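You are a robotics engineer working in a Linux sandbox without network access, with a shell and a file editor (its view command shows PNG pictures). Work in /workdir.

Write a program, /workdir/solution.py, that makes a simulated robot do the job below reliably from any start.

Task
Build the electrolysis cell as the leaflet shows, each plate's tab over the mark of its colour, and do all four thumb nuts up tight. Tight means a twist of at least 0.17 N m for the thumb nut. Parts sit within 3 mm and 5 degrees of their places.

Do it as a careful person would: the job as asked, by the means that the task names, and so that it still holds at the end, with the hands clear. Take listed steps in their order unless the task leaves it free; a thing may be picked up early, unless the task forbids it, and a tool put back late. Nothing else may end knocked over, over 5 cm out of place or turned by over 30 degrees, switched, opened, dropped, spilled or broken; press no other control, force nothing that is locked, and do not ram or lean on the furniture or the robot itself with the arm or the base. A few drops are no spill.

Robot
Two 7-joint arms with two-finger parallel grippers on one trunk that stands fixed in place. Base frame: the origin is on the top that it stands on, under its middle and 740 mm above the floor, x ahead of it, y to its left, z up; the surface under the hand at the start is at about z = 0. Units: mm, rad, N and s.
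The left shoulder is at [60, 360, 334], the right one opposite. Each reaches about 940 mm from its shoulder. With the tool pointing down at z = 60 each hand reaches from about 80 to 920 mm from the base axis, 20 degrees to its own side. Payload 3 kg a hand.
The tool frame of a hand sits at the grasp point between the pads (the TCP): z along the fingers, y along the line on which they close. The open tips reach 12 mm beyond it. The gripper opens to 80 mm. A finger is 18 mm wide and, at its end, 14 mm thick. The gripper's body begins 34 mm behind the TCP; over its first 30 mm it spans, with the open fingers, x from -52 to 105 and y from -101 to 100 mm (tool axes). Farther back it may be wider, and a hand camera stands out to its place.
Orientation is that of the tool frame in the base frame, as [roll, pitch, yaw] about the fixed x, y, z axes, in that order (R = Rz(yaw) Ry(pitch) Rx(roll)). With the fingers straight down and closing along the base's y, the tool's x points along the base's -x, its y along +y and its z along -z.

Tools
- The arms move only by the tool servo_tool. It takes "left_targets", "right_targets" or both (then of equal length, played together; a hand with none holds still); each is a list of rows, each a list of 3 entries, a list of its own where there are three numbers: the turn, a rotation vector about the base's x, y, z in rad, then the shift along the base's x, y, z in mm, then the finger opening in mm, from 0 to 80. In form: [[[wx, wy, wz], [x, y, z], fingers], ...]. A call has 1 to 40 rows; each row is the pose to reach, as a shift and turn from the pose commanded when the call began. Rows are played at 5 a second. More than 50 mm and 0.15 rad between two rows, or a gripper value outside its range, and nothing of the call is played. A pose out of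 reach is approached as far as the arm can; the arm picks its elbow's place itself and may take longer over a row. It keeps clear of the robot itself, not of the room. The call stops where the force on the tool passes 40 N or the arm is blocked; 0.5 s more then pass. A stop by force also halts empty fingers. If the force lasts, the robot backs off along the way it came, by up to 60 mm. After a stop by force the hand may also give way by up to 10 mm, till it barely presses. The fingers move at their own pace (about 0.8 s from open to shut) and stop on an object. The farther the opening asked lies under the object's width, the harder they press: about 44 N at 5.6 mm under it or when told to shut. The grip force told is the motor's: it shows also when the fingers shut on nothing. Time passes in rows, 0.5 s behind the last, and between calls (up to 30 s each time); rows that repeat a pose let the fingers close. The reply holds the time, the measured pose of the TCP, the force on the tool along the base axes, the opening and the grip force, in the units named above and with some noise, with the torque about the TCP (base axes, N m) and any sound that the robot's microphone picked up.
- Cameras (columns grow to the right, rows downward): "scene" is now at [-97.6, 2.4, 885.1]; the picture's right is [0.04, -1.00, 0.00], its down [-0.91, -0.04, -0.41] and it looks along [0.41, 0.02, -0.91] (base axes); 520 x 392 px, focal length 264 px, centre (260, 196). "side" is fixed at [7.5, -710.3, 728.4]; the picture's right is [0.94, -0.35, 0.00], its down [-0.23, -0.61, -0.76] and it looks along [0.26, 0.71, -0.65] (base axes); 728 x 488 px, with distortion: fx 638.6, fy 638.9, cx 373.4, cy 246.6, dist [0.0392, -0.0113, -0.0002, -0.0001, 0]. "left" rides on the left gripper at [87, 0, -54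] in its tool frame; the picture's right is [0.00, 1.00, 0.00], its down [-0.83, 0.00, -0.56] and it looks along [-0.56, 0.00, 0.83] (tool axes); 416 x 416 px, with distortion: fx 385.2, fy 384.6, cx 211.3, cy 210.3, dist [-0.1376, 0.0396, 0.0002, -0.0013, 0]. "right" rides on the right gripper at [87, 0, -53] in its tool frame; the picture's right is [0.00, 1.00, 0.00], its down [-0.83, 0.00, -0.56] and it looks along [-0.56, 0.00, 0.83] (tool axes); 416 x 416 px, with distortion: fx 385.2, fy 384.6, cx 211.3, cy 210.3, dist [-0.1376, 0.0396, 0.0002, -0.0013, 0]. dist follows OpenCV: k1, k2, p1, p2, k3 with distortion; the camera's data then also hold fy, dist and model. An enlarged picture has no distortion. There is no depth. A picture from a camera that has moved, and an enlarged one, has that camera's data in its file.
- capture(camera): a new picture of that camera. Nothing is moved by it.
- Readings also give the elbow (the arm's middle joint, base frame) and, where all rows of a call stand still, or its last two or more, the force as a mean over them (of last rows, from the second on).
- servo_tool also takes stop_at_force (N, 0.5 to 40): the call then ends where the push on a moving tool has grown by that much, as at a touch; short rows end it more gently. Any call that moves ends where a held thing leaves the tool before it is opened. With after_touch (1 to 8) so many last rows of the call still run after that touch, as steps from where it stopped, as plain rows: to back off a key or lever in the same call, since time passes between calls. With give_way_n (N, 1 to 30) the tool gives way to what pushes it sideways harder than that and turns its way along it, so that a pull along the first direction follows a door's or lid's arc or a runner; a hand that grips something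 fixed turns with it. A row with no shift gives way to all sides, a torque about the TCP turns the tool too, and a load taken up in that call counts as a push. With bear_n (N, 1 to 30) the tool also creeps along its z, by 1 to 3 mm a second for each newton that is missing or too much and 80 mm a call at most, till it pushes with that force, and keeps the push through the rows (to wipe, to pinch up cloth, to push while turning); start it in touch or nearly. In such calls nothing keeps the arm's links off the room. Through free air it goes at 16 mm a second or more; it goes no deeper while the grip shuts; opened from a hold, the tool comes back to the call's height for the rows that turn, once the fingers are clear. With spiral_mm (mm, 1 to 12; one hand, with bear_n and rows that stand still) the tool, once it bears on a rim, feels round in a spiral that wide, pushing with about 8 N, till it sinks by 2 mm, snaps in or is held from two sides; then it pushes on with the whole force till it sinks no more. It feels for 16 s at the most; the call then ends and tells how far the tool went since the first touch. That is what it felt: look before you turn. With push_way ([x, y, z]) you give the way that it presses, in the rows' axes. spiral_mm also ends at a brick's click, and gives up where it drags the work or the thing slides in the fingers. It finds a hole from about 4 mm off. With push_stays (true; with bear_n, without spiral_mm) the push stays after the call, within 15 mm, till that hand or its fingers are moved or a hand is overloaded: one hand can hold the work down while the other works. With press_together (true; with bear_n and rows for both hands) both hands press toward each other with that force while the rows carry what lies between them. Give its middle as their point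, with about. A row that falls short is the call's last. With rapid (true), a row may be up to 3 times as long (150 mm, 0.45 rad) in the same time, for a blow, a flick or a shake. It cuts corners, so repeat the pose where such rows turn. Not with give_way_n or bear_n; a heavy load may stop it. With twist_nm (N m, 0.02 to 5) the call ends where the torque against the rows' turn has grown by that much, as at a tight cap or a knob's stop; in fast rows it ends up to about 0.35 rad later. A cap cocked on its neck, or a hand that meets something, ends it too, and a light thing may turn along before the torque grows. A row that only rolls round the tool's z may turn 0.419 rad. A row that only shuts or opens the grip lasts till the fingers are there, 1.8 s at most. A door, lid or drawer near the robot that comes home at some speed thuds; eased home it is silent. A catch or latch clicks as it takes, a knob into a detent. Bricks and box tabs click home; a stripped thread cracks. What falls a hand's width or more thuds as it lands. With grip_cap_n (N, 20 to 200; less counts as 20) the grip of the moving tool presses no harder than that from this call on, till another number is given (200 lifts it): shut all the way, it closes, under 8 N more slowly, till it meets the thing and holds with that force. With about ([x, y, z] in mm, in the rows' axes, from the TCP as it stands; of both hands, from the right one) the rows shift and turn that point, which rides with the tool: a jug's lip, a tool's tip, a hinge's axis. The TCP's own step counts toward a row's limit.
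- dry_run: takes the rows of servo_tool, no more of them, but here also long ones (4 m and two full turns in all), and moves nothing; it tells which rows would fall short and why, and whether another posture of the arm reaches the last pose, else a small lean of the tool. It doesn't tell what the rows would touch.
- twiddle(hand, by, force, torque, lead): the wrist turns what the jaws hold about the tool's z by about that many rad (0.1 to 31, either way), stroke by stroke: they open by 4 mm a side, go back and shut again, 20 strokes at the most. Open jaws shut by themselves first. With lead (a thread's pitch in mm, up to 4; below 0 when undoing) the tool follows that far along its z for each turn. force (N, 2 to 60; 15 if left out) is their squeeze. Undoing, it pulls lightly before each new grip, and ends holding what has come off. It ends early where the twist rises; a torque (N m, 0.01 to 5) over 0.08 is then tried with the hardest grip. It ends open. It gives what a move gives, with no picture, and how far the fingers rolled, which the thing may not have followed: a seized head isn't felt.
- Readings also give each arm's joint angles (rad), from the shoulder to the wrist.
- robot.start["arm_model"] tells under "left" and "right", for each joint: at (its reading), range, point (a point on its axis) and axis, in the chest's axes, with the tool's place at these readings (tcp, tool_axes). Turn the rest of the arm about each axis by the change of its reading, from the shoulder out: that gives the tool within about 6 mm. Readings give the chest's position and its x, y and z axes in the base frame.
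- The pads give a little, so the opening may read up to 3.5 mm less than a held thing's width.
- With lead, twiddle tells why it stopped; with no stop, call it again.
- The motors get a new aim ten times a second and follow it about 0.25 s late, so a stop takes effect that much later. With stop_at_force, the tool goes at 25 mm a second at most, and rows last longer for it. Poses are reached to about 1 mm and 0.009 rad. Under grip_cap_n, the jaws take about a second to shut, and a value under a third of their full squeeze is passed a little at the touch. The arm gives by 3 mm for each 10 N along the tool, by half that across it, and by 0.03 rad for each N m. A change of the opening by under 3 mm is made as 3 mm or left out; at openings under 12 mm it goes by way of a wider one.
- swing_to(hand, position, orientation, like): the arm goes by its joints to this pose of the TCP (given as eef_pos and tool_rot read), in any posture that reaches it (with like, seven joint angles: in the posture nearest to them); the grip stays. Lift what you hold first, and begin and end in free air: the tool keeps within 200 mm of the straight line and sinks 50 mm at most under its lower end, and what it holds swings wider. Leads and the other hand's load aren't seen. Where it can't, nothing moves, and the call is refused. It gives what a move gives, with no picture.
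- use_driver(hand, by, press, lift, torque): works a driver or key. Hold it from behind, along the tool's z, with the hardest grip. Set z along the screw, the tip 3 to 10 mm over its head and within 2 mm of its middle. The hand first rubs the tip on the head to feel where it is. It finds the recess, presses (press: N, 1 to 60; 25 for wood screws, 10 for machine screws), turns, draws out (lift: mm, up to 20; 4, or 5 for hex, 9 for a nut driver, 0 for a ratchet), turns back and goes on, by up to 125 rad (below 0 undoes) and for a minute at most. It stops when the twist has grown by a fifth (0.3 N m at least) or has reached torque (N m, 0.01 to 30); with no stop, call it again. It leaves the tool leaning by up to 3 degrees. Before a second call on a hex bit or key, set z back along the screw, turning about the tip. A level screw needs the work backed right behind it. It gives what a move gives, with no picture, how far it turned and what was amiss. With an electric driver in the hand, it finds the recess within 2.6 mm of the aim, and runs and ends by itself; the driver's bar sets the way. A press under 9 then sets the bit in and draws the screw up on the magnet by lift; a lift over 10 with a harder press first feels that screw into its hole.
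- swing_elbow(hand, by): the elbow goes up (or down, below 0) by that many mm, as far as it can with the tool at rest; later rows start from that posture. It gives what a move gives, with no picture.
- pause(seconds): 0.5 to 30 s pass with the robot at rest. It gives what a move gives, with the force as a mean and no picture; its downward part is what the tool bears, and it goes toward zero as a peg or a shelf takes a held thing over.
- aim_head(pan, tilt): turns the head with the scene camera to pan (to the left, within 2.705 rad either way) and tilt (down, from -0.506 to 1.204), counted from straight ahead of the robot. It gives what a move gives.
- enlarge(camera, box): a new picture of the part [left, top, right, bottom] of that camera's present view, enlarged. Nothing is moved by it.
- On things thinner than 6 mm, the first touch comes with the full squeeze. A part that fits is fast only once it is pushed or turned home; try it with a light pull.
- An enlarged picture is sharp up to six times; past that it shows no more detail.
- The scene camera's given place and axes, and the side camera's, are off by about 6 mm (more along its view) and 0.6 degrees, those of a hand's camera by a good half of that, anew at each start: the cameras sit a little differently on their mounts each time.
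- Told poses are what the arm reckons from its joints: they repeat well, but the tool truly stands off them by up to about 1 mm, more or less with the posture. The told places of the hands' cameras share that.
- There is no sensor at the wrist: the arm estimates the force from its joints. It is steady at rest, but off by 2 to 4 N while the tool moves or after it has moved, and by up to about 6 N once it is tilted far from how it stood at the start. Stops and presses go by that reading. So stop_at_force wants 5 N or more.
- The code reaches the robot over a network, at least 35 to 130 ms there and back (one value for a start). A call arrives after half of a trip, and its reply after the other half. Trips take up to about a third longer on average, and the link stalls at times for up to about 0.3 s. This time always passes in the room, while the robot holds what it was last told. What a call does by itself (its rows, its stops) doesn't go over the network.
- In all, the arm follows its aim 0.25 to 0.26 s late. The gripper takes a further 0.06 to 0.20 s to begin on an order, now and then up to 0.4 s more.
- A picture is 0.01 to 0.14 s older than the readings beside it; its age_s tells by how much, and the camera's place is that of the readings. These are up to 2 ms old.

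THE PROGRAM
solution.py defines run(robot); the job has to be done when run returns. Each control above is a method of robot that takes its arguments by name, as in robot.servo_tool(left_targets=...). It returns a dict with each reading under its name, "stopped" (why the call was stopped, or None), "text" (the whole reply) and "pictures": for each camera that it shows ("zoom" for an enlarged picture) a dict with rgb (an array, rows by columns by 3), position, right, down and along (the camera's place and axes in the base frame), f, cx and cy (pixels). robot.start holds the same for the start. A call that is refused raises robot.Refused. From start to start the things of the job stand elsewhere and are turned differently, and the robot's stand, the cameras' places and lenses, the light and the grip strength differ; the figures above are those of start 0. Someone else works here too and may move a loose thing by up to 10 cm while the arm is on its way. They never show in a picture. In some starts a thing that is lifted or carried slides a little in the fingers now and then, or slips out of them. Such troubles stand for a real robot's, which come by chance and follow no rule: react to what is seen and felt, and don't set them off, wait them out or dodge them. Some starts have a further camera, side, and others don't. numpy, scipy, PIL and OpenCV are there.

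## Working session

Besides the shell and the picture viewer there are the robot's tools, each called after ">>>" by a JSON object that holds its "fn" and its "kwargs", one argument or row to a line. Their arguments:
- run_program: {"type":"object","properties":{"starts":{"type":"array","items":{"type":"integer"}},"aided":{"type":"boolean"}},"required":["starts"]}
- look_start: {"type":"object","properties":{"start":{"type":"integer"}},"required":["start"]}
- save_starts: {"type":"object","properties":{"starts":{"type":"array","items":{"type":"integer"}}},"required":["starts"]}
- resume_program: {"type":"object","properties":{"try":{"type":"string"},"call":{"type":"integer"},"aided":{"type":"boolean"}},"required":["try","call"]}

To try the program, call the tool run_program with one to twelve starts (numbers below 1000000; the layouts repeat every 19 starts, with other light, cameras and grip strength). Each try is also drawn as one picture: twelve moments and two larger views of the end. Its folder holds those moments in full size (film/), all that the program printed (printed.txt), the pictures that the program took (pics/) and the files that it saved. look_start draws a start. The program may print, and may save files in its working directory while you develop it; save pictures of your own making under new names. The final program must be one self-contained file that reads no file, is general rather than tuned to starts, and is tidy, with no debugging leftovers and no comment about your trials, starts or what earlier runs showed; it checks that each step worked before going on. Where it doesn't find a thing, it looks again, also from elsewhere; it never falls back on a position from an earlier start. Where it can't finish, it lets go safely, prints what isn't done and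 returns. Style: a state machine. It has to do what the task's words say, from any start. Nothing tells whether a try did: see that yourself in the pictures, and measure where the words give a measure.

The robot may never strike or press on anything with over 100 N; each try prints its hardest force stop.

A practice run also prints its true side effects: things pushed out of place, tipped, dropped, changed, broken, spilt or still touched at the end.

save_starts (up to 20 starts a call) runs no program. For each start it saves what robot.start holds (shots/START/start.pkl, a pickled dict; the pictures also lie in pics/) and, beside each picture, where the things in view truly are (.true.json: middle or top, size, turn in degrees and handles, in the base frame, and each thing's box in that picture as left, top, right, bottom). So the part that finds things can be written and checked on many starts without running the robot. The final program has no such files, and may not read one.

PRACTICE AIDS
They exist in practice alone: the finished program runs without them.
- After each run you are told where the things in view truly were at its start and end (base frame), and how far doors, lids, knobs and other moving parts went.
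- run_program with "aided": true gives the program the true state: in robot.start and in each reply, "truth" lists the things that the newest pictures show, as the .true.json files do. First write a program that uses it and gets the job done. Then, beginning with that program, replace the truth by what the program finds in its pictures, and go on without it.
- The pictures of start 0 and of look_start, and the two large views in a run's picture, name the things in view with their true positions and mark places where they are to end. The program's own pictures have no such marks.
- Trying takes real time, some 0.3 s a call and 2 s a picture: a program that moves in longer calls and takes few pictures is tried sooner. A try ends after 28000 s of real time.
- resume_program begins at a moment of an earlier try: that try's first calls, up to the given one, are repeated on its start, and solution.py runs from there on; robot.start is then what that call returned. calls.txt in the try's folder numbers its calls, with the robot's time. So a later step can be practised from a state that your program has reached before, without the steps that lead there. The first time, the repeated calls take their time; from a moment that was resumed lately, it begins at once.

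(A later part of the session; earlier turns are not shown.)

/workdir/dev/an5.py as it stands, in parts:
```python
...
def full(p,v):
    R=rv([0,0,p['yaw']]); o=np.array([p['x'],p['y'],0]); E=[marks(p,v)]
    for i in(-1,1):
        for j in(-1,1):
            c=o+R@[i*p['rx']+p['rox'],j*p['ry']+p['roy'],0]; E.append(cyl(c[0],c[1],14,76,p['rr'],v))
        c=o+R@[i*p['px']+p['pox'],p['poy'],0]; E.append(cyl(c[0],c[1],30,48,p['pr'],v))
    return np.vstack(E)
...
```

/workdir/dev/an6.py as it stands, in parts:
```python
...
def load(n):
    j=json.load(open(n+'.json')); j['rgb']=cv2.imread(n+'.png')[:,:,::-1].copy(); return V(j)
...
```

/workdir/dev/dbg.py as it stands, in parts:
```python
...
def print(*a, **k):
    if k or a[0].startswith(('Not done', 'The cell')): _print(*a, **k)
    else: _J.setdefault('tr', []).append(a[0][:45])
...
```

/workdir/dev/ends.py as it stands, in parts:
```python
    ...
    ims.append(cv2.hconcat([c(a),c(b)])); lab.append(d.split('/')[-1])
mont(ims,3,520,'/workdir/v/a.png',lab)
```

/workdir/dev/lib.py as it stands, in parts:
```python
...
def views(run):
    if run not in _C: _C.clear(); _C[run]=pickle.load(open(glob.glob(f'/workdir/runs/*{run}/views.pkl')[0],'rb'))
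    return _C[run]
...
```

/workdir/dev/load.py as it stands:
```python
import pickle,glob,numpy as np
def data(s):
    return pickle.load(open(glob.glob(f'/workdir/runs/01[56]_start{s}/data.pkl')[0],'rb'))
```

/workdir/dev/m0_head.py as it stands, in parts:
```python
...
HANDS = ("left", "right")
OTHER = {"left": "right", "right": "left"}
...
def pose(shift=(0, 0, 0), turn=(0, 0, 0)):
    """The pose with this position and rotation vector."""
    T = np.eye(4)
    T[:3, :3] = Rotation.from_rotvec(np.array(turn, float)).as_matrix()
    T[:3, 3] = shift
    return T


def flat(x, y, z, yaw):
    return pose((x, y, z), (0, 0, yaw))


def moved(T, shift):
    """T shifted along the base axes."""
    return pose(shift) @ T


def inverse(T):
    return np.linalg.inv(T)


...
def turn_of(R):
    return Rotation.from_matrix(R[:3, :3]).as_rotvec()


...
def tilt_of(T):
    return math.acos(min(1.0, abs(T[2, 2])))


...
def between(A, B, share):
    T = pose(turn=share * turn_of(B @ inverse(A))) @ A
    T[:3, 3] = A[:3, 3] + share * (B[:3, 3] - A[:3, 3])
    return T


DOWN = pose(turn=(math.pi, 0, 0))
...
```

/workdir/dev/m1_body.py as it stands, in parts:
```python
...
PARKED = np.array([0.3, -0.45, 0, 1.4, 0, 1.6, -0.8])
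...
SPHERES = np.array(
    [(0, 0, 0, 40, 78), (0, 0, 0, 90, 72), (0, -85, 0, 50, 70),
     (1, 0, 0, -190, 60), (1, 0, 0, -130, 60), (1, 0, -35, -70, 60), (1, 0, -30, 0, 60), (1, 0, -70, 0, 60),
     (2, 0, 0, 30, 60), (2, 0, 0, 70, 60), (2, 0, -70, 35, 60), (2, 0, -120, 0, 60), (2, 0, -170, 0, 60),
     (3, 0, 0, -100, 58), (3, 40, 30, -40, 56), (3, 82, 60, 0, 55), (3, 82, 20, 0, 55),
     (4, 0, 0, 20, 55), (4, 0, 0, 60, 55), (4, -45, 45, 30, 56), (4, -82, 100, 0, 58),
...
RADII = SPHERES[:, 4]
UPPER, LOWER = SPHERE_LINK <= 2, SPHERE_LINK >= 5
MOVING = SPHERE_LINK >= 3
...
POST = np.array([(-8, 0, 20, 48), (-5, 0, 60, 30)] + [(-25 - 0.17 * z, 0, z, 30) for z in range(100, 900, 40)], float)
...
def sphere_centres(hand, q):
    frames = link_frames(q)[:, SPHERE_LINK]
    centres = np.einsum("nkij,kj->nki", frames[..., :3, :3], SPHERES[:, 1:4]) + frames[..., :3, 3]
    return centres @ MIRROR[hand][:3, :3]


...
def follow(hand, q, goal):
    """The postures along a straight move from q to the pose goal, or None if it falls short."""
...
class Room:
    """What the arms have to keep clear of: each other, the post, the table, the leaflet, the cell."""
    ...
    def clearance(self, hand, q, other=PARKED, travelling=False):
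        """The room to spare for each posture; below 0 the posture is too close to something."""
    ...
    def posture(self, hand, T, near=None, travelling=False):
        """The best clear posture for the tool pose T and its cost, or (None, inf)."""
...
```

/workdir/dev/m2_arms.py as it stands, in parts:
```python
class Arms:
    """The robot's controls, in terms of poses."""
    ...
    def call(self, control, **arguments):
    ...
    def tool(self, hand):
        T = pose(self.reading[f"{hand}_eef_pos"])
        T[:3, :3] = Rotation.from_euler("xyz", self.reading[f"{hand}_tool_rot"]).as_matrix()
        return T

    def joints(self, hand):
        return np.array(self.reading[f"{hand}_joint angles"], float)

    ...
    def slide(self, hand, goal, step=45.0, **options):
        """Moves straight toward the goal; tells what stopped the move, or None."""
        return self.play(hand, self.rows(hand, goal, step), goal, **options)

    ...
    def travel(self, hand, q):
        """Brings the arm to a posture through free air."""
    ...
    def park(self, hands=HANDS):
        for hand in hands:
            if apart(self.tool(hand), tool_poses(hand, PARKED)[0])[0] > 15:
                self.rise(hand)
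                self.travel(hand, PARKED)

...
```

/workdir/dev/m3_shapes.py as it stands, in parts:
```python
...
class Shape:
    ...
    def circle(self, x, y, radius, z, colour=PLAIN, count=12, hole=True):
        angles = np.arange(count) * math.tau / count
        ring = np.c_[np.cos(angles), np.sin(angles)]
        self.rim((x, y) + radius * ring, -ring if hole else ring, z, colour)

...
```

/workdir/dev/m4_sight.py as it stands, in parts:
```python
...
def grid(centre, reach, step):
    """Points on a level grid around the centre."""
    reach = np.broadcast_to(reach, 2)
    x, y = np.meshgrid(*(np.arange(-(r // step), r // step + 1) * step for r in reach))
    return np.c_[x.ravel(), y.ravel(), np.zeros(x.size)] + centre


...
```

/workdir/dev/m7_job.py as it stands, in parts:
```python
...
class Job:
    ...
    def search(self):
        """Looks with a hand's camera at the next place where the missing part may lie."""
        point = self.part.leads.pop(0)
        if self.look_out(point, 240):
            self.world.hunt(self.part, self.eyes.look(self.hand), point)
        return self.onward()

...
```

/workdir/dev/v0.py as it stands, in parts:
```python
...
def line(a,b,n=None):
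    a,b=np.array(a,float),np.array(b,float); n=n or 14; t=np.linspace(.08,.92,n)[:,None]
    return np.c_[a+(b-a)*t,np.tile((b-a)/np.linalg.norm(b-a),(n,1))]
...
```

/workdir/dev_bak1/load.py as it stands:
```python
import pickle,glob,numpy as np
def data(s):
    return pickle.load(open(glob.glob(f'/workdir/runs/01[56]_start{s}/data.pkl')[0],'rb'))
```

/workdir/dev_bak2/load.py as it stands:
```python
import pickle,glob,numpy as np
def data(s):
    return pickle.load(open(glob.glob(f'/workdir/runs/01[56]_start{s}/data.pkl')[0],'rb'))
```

```bash
cd /workdir/dev; cat > an11.py <<'E'
from lib import *
import re
room=Room()
for run in sys.argv[1:]:
    L=open(f'/workdir/runs/{run}/log.txt').read().split('\n'); V=views(run); last=None
    for n,l in enumerate(L):
        if l.startswith('  look'): last=int(l.split()[1])
        if 'fell short' in l and l.startswith('TROUBLE'):
            m=re.search(r'servo (\w).*?\[\s*([-\d.]+)\s+([-\d.]+)\s+([-\d.]+)\s*\] y(-?\d+) t(\d+)',L[n-1])
            d=V[last]; h=d['hand']; T=d['tool'].copy(); T[:3,3]=[float(m.group(i)) for i in (2,3,4)]
            q,_=room.posture(h,d['tool']); p=follow(h,q,T)
            c=sphere_centres(h,p[-1])[0]
            out=[]
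            for nm,o,r,own in (('own',c[UPPER],RADII[UPPER],LOWER),('other',sphere_centres(OTHER[h],PARKED)[0],RADII,MOVING),('post',POST[:,:3],POST[:,3],MOVING)):
                g=np.linalg.norm(c[:,None]-o,axis=2)-RADII[:,None]-r; g[~own]=999
                i,j=np.unravel_index(g.argmin(),g.shape); out.append((g.min(),nm,i,j,c[i].round()))
            b=min(out,key=lambda x:x[0])
            print(run,n+1,h,T[:3,3],'y%s t%s (look t%.0f)'%(m.group(5),m.group(6),math.degrees(tilt_of(T))),'gap %.0f'%b[0],b[1],SPHERES[b[2]],b[3],b[4])
E
grep -l "fell short" ../runs/*/log.txt; python3 an11.py 027_start20 027_start24
```

```text
../runs/023_start15/log.txt
../runs/025_start15/log.txt
../runs/025_start4/log.txt
../runs/027_start20/log.txt
../runs/027_start24/log.txt
027_start20 345 left [ 230.3 -309.8  120.6] y80 t26 (look t27) gap 48 other [  7.   0.  68. -66.  33.] 4 [ 164. -269.  175.]
027_start20 356 left [ 234.  -311.4  114.3] y-99 t20 (look t20) gap 47 other [  7.   0. -68. -66.  33.] 4 [ 170. -278.  176.]
027_start20 367 left [ 234.1 -309.8  113.4] y81 t20 (look t20) gap 48 other [  7.   0.  68. -66.  33.] 4 [ 170. -277.  175.]Traceback (most recent call last):
  File "/workdir/dev/an11.py", line 11, in <module>
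    q,_=room.posture(h,d['tool']); p=follow(h,q,T)
                                     ~~~~~~^^^^^^^
  File "m1_body", line 96, in follow
  File "m1_body", line 50, in link_frames
TypeError: unsupported operand type(s) for *: 'NoneType' and 'float'
```

```bash
cd /workdir/dev; cat build.sh; cat > e12.py <<'E'


import pickle, re
def run(robot):
    room = Room(); A = Arms(robot, room)
    truth = robot.start['truth']
    for t in truth:
        if t['name']=='leaflet': room.leaflet=flat(*t['centre'],math.radians(t['yaw']))@flat(0,-96.5,-133,math.pi/2)
        if t['name']=='cell base': room.cell=flat(*t['centre'][:2],0,math.radians(t['yaw']))
    for h in HANDS: A.slide(h, moved(A.tool(h), (-100, 0, 120)))
    A.park()
    rng=np.random.default_rng(1); out=[]
    for h in HANDS:
      A.park()
      for name,c in (('L',(60,360)),('R',(60,-360)),('P',(-10,0))):
        n=0
        for k in range(400):
            phi=rng.uniform(-1.9,1.9) if name!='P' else rng.uniform(-1.4,1.4)
            u=np.array([math.cos(phi),math.sin(phi),0])
            R=flat(0,0,0,rng.uniform(0,6.283))@DOWN@pose(turn=(0,rng.choice([0,0,.2,-.2,.35,-.35,.5,-.5]),0))
            z=rng.uniform(12,45) if name!='P' else rng.uniform(12,110)
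            at=lambda r,z: moved(R,np.r_[c,z]+r*u)
            # nearest clear radius by the model
            rs=[r for r in range(40,400,15) if room.posture(h,at(r,z))[0] is not None]
            if not rs: continue
            r0=rs[0]+50
            q,_=room.posture(h,at(r0,z))
            if q is None or room.clearance(h,q)[0]<25: continue
            hi=follow(h,q,at(r0+20,z+170))
            if hi is None or room.clearance(h,hi[-1],travelling=True)[0]<10: continue
            try: A.travel(h,hi[-1])
            except Trouble as e:
                print('travel',e); continue
            t=A.tool(h)
            r=A.call('dry_run',**{h+'_targets':[[turn_of(X@inverse(t)).tolist(),(X-t)[:3,3].tolist(),60] for X in (at(r0,z),at(r0-120,z))]})
            out.append(dict(hand=h,name=name,q=A.joints(h),other=A.joints(OTHER[h]),a=at(r0,z),b=at(r0-120,z),text=r['text']))
            n+=1
            if n>=55: break
    pickle.dump(out,open('out.pkl','wb'))
    print(len(out)); print(out[0]['text']); print(out[1]['text'])
E
cat m0_head.py m1_body.py m2_arms.py e12.py > ../solution.py
```

```text
#!/bin/bash
cd /workdir/dev; cat m0_head.py m1_body.py m2_arms.py m3_shapes.py m4_sight.py m5_plan.py m6_world.py m7_job.py "$@" > ../solution.py; python3 -m pyflakes ../solution.py 2>/dev/null; python3 -m py_compile ../solution.py && wc -l ../solution.py
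```

>>> {"fn": "run_program", "kwargs": {
  "starts": [0],
  "aided": true
}}

```text
start 0: the program ran to its end; ended at 1753 s after 835 calls; force stops 0; side effects: none; picture: runs/028_start0/film.png
truly, at the start (base frame, mm): cell base middle [238.0, 20.0, 40.0], turned 27.0 degrees; cell gasket middle [261.0, 337.0, 20.0], turned -95.0 degrees; anode plate middle [373.0, 211.0, 20.0], turned -86.0 degrees; membrane frame middle [345.0, 342.0, 20.0], turned -100.0 degrees; cathode plate middle [274.0, 203.0, 20.0], turned -99.0 degrees; cell gasket middle [459.0, 220.0, 14.0], turned -96.0 degrees; top cell block middle [141.0, -165.0, 9.0], turned 157.0 degrees; clamp bar middle [423.0, -236.0, 17.0], turned -85.0 degrees; clamp bar middle [388.0, -291.0, 18.0], turned -89.0 degrees; thumb nut middle [289.0, -126.0, 8.0], turned -18.0 degrees; thumb nut middle [592.0, -280.0, 8.0], turned 4.0 degrees; thumb nut middle [468.0, -192.0, 12.0], turned 135.0 degrees; thumb nut middle [415.0, -329.0, 12.0], turned 168.0 degrees; leaflet middle [634.0, -1.0, 133.0], turned -89.0 degrees
truly, at the end (base frame, mm): cell base middle [238.0, 20.0, 40.0], turned 27.0 degrees; cell gasket middle [261.0, 337.0, 20.0], turned -95.0 degrees; anode plate middle [373.0, 211.0, 20.0], turned -86.0 degrees; membrane frame middle [345.0, 342.0, 20.0], turned -100.0 degrees; cathode plate middle [274.0, 203.0, 20.0], turned -99.0 degrees; cell gasket middle [459.0, 220.0, 14.0], turned -96.0 degrees; top cell block middle [141.0, -165.0, 9.0], turned 157.0 degrees; clamp bar middle [423.0, -236.0, 17.0], turned -85.0 degrees; clamp bar middle [388.0, -291.0, 18.0], turned -89.0 degrees; thumb nut middle [289.0, -126.0, 8.0], turned -18.0 degrees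; thumb nut middle [592.0, -280.0, 8.0], turned 4.0 degrees; thumb nut middle [468.0, -192.0, 12.0], turned 135.0 degrees; thumb nut middle [415.0, -329.0, 12.0], turned 168.0 degrees; leaflet middle [634.0, -1.0, 133.0], turned -89.0 degrees
travel the left arm has no clear way
travel the left arm has no clear way
travel the right arm has no clear way
330
left hand would fall short: row 2 (row 2: the arm would meet the robot's body; short by 64.0 mm and 0.0 rad; no clear posture reaches the last pose from here)
left hand would fall short: row 2 (row 2: the arm would meet the robot's body; short by 48.0 mm and 0.0 rad; no clear posture reaches the last pose from here)
```

```bash
cd /workdir/dev; cat > an12.py <<'E'
from lib import *
import re
D=pickle.load(open('/workdir/runs/028_start0/out.pkl','rb')); S=[]
for d in D:
    t=d['text']; m=re.search(r'fall short: row ([\d, ]+) \(row (\d): ([^;]*); short by ([\d.]+) mm and ([\d.]+) rad',t)
    if not m: print('none',d['hand'],d['name'],t[:80]); continue
    if m.group(2)!='2' or 'body' not in m.group(3): print('odd',d['hand'],d['name'],t[:150]); continue
    T=between(d['a'],d['b'],1-float(m.group(4))/120); h=d['hand']
    p=follow(h,d['q'],d['a']); p=None if p is None else follow(h,p[-1],T)
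    if p is None: print('nofollow'); continue
    c=sphere_centres(h,p[-1])[0]; out=[]
    for nm,o,r,own in (('own',c[UPPER],RADII[UPPER],LOWER),('other',sphere_centres(OTHER[h],d['other'])[0],RADII,MOVING),('post',POST[:,:3],POST[:,3],MOVING)):
        g=np.linalg.norm(c[:,None]-o,axis=2)-RADII[:,None]-r; g[~own]=999
        i,j=np.unravel_index(g.argmin(),g.shape); out.append((g.min(),nm,i,j))
    b=min(out,key=lambda x:x[0]); S.append(dict(d,T=T,qs=p[-1],gap=b[0],kind=b[1],i=b[2],j=b[3],c=c[b[2]]))
pickle.dump(S,open('stops.pkl','wb'))
import collections
G=collections.defaultdict(list)
for s in S: G[(s['name'],s['kind'],s['j'],s['hand'][0])].append((round(s['gap']),int(s['i'])))
for k in sorted(G): print(k,' '.join('%d/%d'%x for x in sorted(G[k])))
for i,s in enumerate(SPHERES):
    if i>24 or i<13: print(i,s,end='; ')
E
python3 an12.py
```

```text
none left L every row is in reach
odd left L left hand would fall short: row 2 (row 2: joint 4 at its end (1 is at the shoulder); short by 88.0 mm and 0.0 rad; no clear posture reaches the last p
odd left L left hand would fall short: row 1, 2 (row 1: the arm would meet the robot's body; short by 96.0 mm and 0.0 rad; no clear posture reaches the last pose
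odd left L left hand would fall short: row 2 (row 2: joint 4 at its end (1 is at the shoulder); short by 66.0 mm and 0.0 rad; no clear posture reaches the last p
odd left L left hand would fall short: row 2 (row 2: joint 4 at its end (1 is at the shoulder); short by 66.0 mm and 0.0 rad; no clear posture reaches the last p
odd left L left hand would fall short: row 2 (row 2: joint 4 at its end (1 is at the shoulder); short by 81.0 mm and 0.0 rad; no clear posture reaches the last p
odd left L left hand would fall short: row 2 (row 2: joint 4 at its end (1 is at the shoulder); short by 73.0 mm and 0.0 rad; no clear posture reaches the last p
nofollow
odd left L left hand would fall short: row 2 (row 2: joint 4 at its end (1 is at the shoulder); short by 66.0 mm and 0.0 rad; no clear posture reaches the last p
none left L every row is in reach
odd left L left hand would fall short: row 2 (row 2: joint 4, 6 at its end (1 is at the shoulder); short by 66.0 mm and 0.0 rad; no clear posture reaches the las
odd left L left hand would fall short: row 2 (row 2: joint 4 at its end (1 is at the shoulder); short by 57.0 mm and 0.0 rad; no clear posture reaches the last p
none left L every row is in reach
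nofollow
odd left L left hand would fall short: row 2 (row 2: joint 4 at its end (1 is at the shoulder); short by 68.0 mm and 0.0 rad; no clear posture reaches the last p
nofollow
nofollow
none left L every row is in reach
odd left L left hand would fall short: row 2 (row 2: joint 4 at its end (1 is at the shoulder); short by 53.0 mm and 0.0 rad; no clear posture reaches the last p
none left L every row is in reach
odd left L left hand would fall short: row 2 (row 2: joint 4 at its end (1 is at the shoulder); short by 87.0 mm and 0.0 rad; no clear posture reaches the last p
odd left L left hand would fall short: row 2 (row 2: joint 4 at its end (1 is at the shoulder); short by 68.0 mm and 0.0 rad; no clear posture reaches the last p
odd left L left hand would fall short: row 2 (row 2: joint 4 at its end (1 is at the shoulder); short by 76.0 mm and 0.0 rad; no clear posture reaches the last p
odd left L left hand would fall short: row 2 (row 2: joint 4 at its end (1 is at the shoulder); short by 66.0 mm and 0.0 rad; no clear posture reaches the last p
odd left L left hand would fall short: row 2 (row 2: joint 4, 6, 7 at its end (1 is at the shoulder); short by 57.0 mm and 0.0 rad; another posture of the arm re
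none left L every row is in reach
odd left L left hand would fall short: row 2 (row 2: joint 4 at its end (1 is at the shoulder); short by 79.0 mm and 0.0 rad; no clear posture reaches the last p
odd left L left hand would fall short: row 1, 2 (row 1: joint 1, 7 at its end (1 is at the shoulder); short by 29.0 mm and 0.0 rad; another posture of the arm re
odd left L left hand would fall short: row 2 (row 2: joint 4 at its end (1 is at the shoulder); short by 70.0 mm and 0.0 rad; no clear posture reaches the last p
odd left L left hand would fall short: row 2 (row 2: joint 4 at its end (1 is at the shoulder); short by 39.0 mm and 0.0 rad; no clear posture reaches the last p
odd left L left hand would fall short: row 2 (row 2: joint 4 at its end (1 is at the shoulder); short by 69.0 mm and 0.0 rad; no clear posture reaches the last p
odd left L left hand would fall short: row 2 (row 2: joint 4 at its end (1 is at the shoulder); short by 69.0 mm and 0.0 rad; no clear posture reaches the last p
odd left L left hand would fall short: row 2 (row 2: joint 1, 4 at its end (1 is at the shoulder); short by 52.0 mm and 0.017 rad; no clear posture reaches the l
odd left L left hand would fall short: row 1, 2 (row 1: the arm can't take that pose from this posture; short by 82.0 mm and 0.0 rad; another posture of the arm 
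odd left L left hand would fall short: row 2 (row 2: joint 4 at its end (1 is at the shoulder); short by 79.0 mm and 0.0 rad; another posture of the arm reaches 
odd left L left hand would fall short: row 2 (row 2: joint 4 at its end (1 is at the shoulder); short by 75.0 mm and 0.0 rad; no clear posture reaches the last p
nofollow
odd left R left hand would fall short: row 2 (row 2: the arm would meet the other arm; short by 39.0 mm and 0.0 rad; no clear posture reaches the last pose from 
odd left R left hand would fall short: row 2 (row 2: the arm would meet the other arm; short by 50.0 mm and 0.0 rad; no clear posture reaches the last pose from 
odd left P left hand would fall short: row 1, 2 (row 1: the arm can't take that pose from this posture; short by 39.0 mm and 0.0 rad; no clear posture reaches th
none left P every row is in reach
odd right L right hand would fall short: row 2 (row 2: the arm would meet the other arm; short by 52.0 mm and 0.0 rad; no clear posture reaches the last pose from
odd right L right hand would fall short: row 2 (row 2: the arm would meet the other arm; short by 40.0 mm and 0.0 rad; no clear posture reaches the last pose from
odd right R right hand would fall short: row 2 (row 2: joint 4 at its end (1 is at the shoulder); short by 57.0 mm and 0.0 rad; no clear posture reaches the last 
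odd right R right hand would fall short: row 2 (row 2: joint 4, 7 at its end (1 is at the shoulder); short by 89.0 mm and 0.0 rad; no clear posture reaches the la
odd right R right hand would fall short: row 2 (row 2: joint 4 at its end (1 is at the shoulder); short by 60.0 mm and 0.0 rad; no clear posture reaches the last 
odd right R right hand would fall short: row 2 (row 2: joint 4, 6 at its end (1 is at the shoulder); short by 51.0 mm and 0.0 rad; another posture of the arm reac
odd right R right hand would fall short: row 2 (row 2: joint 4 at its end (1 is at the shoulder); short by 84.0 mm and 0.0 rad; no clear posture reaches the last 
nofollow
nofollow
nofollow
nofollow
odd right R right hand would fall short: row 1, 2 (row 1: the arm would meet the robot's body; short by 127.0 mm and 0.0 rad; no clear posture reaches the last po
nofollow
nofollow
nofollow
odd right R right hand would fall short: row 2 (row 2: joint 4 at its end (1 is at the shoulder); short by 70.0 mm and 0.0 rad; no clear posture reaches the last 
nofollow
odd right R right hand would fall short: row 2 (row 2: joint 4, 6 at its end (1 is at the shoulder); short by 65.0 mm and 0.0 rad; no clear posture reaches the la
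odd right R right hand would fall short: row 2 (row 2: joint 4, 7 at its end (1 is at the shoulder); short by 51.0 mm and 0.0 rad; no clear posture reaches the la
odd right R right hand would fall short: row 2 (row 2: joint 4 at its end (1 is at the shoulder); short by 78.0 mm and 0.0 rad; no clear posture reaches the last 
odd right R right hand would fall short: row 2 (row 2: joint 4 at its end (1 is at the shoulder); short by 65.0 mm and 0.0 rad; no clear posture reaches the last 
odd right R right hand would fall short: row 2 (row 2: joint 4 at its end (1 is at the shoulder); short by 58.0 mm and 0.0 rad; no clear posture reaches the last 
nofollow
nofollow
odd right R right hand would fall short: row 2 (row 2: joint 4 at its end (1 is at the shoulder); short by 68.0 mm and 0.0 rad; no clear posture reaches the last 
odd right R right hand would fall short: row 2 (row 2: joint 4 at its end (1 is at the shoulder); short by 88.0 mm and 0.0 rad; no clear posture reaches the last 
odd right R right hand would fall short: row 2 (row 2: joint 4 at its end (1 is at the shoulder); short by 61.0 mm and 0.0 rad; no clear posture reaches the last 
odd right R right hand would fall short: row 2 (row 2: joint 4 at its end (1 is at the shoulder); short by 79.0 mm and 0.0 rad; no clear posture reaches the last 
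odd right R right hand would fall short: row 2 (row 2: joint 4 at its end (1 is at the shoulder); short by 79.0 mm and 0.0 rad; no clear posture reaches the last 
nofollow
odd right R right hand would fall short: row 2 (row 2: joint 4 at its end (1 is at the shoulder); short by 81.0 mm and 0.0 rad; no clear posture reaches the last 
nofollow
odd right R right hand would fall short: row 2 (row 2: joint 4 at its end (1 is at the shoulder); short by 65.0 mm and 0.0 rad; no clear posture reaches the last 
nofollow
none right R every row is in reach
odd right R right hand would fall short: row 1, 2 (row 1: the arm would meet the robot's body; short by 96.0 mm and 0.0 rad; no clear posture reaches the last pos
odd right R right hand would fall short: row 2 (row 2: joint 4 at its end (1 is at the shoulder); short by 68.0 mm and 0.0 rad; no clear posture reaches the last 
none right R every row is in reach
none right R every row is in reach
odd right R right hand would fall short: row 2 (row 2: joint 4 at its end (1 is at the shoulder); short by 84.0 mm and 0.0 rad; no clear posture reaches the last 
odd right R right hand would fall short: row 2 (row 2: joint 4 at its end (1 is at the shoulder); short by 60.0 mm and 0.0 rad; no clear posture reaches the last 
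nofollow
nofollow
odd right R right hand would fall short: row 2 (row 2: joint 4 at its end (1 is at the shoulder); short by 59.0 mm and 0.0 rad; no clear posture reaches the last 
none right P every row is in reach
odd right P right hand would fall short: row 1, 2 (row 1: joint 4 at its end (1 is at the shoulder); short by 27.0 mm and 0.0 rad; no clear posture reaches the la
('L', 'other', np.int64(0), 'r') 24/43 26/43 28/35 29/32 31/32 32/32 32/43 33/32 33/35 33/35 35/43
('L', 'other', np.int64(1), 'r') 24/32 28/35 29/32 30/35 30/43 31/32 31/43 32/35 32/35 32/43 33/32 33/35 33/35 33/35 33/43 33/43 33/43 34/44 35/35 35/43 35/43 35/43 36/32 36/35 36/43 36/43 36/43 37/35 37/35 37/43 38/43 38/43 42/34
('L', 'other', np.int64(4), 'r') 10/28 18/26 19/28 25/26 36/26
('L', 'other', np.int64(5), 'r') 32/26
('L', 'other', np.int64(8), 'r') 27/26
('L', 'other', np.int64(9), 'r') 25/28 28/28
('L', 'own', np.int64(0), 'l') 23/32 30/35 35/43
('L', 'own', np.int64(1), 'l') 17/35 28/32 29/32 30/43 31/35 32/35 32/35 37/32 38/35
('L', 'own', np.int64(2), 'l') 28/32
('L', 'own', np.int64(7), 'l') 20/28 26/28 27/28 28/28
('L', 'own', np.int64(9), 'l') -38/24
('P', 'post', np.int64(0), 'l') 21/35 25/35 26/43
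('P', 'post', np.int64(0), 'r') 7/32 11/32 24/35
('P', 'post', np.int64(1), 'l') -5/32 6/35 7/32 10/32 12/32 13/44 14/32 14/35 15/43 16/43 17/34 17/35 18/34 18/35 18/43 18/43 20/34 20/35 21/32 22/34 24/35 25/34 26/35 27/35 27/43 33/35 33/43 47/43
('P', 'post', np.int64(1), 'r') 8/32 15/35 15/35 15/35 16/34 18/43 18/43 18/43 19/43 19/43 20/34 21/41 23/34 27/35 27/43 29/34 29/35 30/43 31/32 31/35 32/35 32/43 33/34 33/35 36/43 46/35 47/34 47/43
('P', 'post', np.int64(2), 'l') 3/32
('P', 'post', np.int64(2), 'r') 23/32
('P', 'post', np.int64(3), 'l') 0/32 10/35 22/35 30/43 33/35
('P', 'post', np.int64(3), 'r') -5/32 13/43 15/43 23/32 25/35 26/32 31/43 33/43 37/34
('P', 'post', np.int64(4), 'l') 6/44 15/32 16/32
('P', 'post', np.int64(5), 'r') 40/26
('P', 'post', np.int64(6), 'l') 9/26 12/26 28/26 33/26
('P', 'post', np.int64(6), 'r') 16/28 17/28 28/26 31/26 37/26
('P', 'post', np.int64(7), 'l') 9/26 18/26 27/26 27/26 29/26 32/26 32/26 33/26 34/26
('P', 'post', np.int64(7), 'r') 18/26 18/28 23/26 29/26 30/28 33/26
('R', 'other', np.int64(0), 'l') 30/32 31/35 33/35 34/32 34/32 38/35 40/35
('R', 'other', np.int64(1), 'l') 25/32 27/43 29/32 29/32 29/35 29/43 30/43 31/32 31/32 31/35 32/35 33/35 33/35 33/35 33/36 33/36 33/36 33/44 34/35 34/43 35/32 35/43 36/32 36/35 36/43 36/44 37/34 37/35 37/35 37/36 37/43 37/43 38/35 38/36 40/43 42/34 44/34
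('R', 'other', np.int64(4), 'l') 16/26 20/26 27/26
('R', 'other', np.int64(9), 'l') 6/28 16/28 20/28 20/28 29/28 47/26
('R', 'own', np.int64(0), 'r') 20/43 33/35 33/35 33/43
('R', 'own', np.int64(1), 'r') 20/36 25/43 32/35
('R', 'own', np.int64(2), 'r') 31/43
('R', 'own', np.int64(5), 'r') 19/26
('R', 'own', np.int64(7), 'r') 18/28 21/28 32/28
('R', 'own', np.int64(9), 'r') 35/24
0 [ 0.  0.  0. 40. 78.]; 1 [ 0.  0.  0. 90. 72.]; 2 [  0. -85.   0.  50.  70.]; 3 [   1.    0.    0. -190.   60.]; 4 [   1.    0.    0. -130.   60.]; 5 [  1.   0. -35. -70.  60.]; 6 [  1.   0. -30.   0.  60.]; 7 [  1.   0. -70.   0.  60.]; 8 [ 2.  0.  0. 30. 60.]; 9 [ 2.  0.  0. 70. 60.]; 10 [  2.   0. -70.  35.  60.]; 11 [   2.    0. -120.    0.   60.]; 12 [   2.    0. -170.    0.   60.]; 25 [ 5.  0. 50.  0. 52.]; 26 [ 5.  0. 70.  0. 50.]; 27 [ 6.  0.  0.  0. 52.]; 28 [ 6. 88. 32.  0. 48.]; 29 [  6.  88. -10.   0.  48.]; 30 [   7.    0.    0. -140.   47.]; 31 [   7.    0.  -65. -122.   28.]; 32 [  7.  87.   0. -54.  22.]; 33 [  7.  55.   0. -75.  22.]; 34 [  7. -20.   0. -70.  32.]; 35 [  7.   0. -68. -66.  33.]; 36 [  7.   0. -68. -80.  33.]; 37 [  7.   0. -34. -66.  33.]; 38 [  7.   0. -34. -80.  33.]; 39 [  7.   0.   0. -66.  33.]; 40 [  7.   0.   0. -80.  33.]; 41 [  7.   0.  34. -66.  33.]; 42 [  7.   0.  34. -80.  33.]; 43 [  7.   0.  68. -66.  33.]; 44 [  7.   0.  68. -80.  33.]; 
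```

```bash
cd /workdir/dev; cat > an13.py <<'E'
from lib import *
import matplotlib; matplotlib.use('Agg'); import matplotlib.pyplot as plt
S=pickle.load(open('stops.pkl','rb'))
fig,ax=plt.subplots(2,3,figsize=(15,10))
for k,(name,c) in enumerate((('L',(60,360)),('R',(60,-360)),('P',(0,0)))):
    for s in S:
        if s['name']!=name: continue
        i=s['i']; p=s['c']; u=p[:2]-c; r=np.linalg.norm(u); surf=r-RADII[i]
        col='r' if i in (35,36,43,44) else 'g' if i==32 else 'b' if i==34 else 'k'
        if p[2]<200: ax[0,k].plot(*(u/r*surf),col+'.')
        ax[1,k].plot(surf,p[2],col+'.')
    ax[0,k].set_aspect('equal'); ax[0,k].grid(); ax[1,k].grid()
plt.savefig('/workdir/v/a.png',dpi=70)
E
python3 an13.py
```

```text
Traceback (most recent call last):
  File "/workdir/dev/an13.py", line 2, in <module>
    import matplotlib; matplotlib.use('Agg'); import matplotlib.pyplot as plt
    ^^^^^^^^^^^^^^^^^
ModuleNotFoundError: No module named 'matplotlib'
```

```bash
cd /workdir/dev; cat > an13.py <<'E'
from lib import *
S=pickle.load(open('stops.pkl','rb'))
im=np.full((900,1500,3),255,np.uint8)
for k,(name,c) in enumerate((('L',(60,360)),('R',(60,-360)),('P',(0,0)))):
    ox=250+500*k
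    for r in (50,100,110,150): cv2.circle(im,(ox,230),int(r*1.5),(200,200,200),1)
    for r in range(0,200,20): cv2.line(im,(ox-200+2*r,480),(ox-200+2*r,890),(220,220,220) if r%100 else (120,120,120),1)
    for z in range(0,400,50): cv2.line(im,(ox-200,890-z),(ox+200,890-z),(220,220,220),1)
    for s in S:
        if s['name']!=name: continue
        i=s['i']; p=s['c']; u=p[:2]-c; r=np.linalg.norm(u); surf=r-RADII[i]
        col=(0,0,255) if i in (35,36,43,44) else (0,160,0) if i==32 else (255,0,0) if i==34 else (0,0,0)
        if p[2]<200: cv2.circle(im,(int(ox+1.5*u[0]/r*surf),int(230-1.5*u[1]/r*surf)),3,col,-1)
        cv2.circle(im,(int(ox-200+2*surf),int(890-p[2])),3,col,-1)
cv2.imwrite('/workdir/v/a.png',im)
E
python3 an13.py
```

```text
(no output)
```

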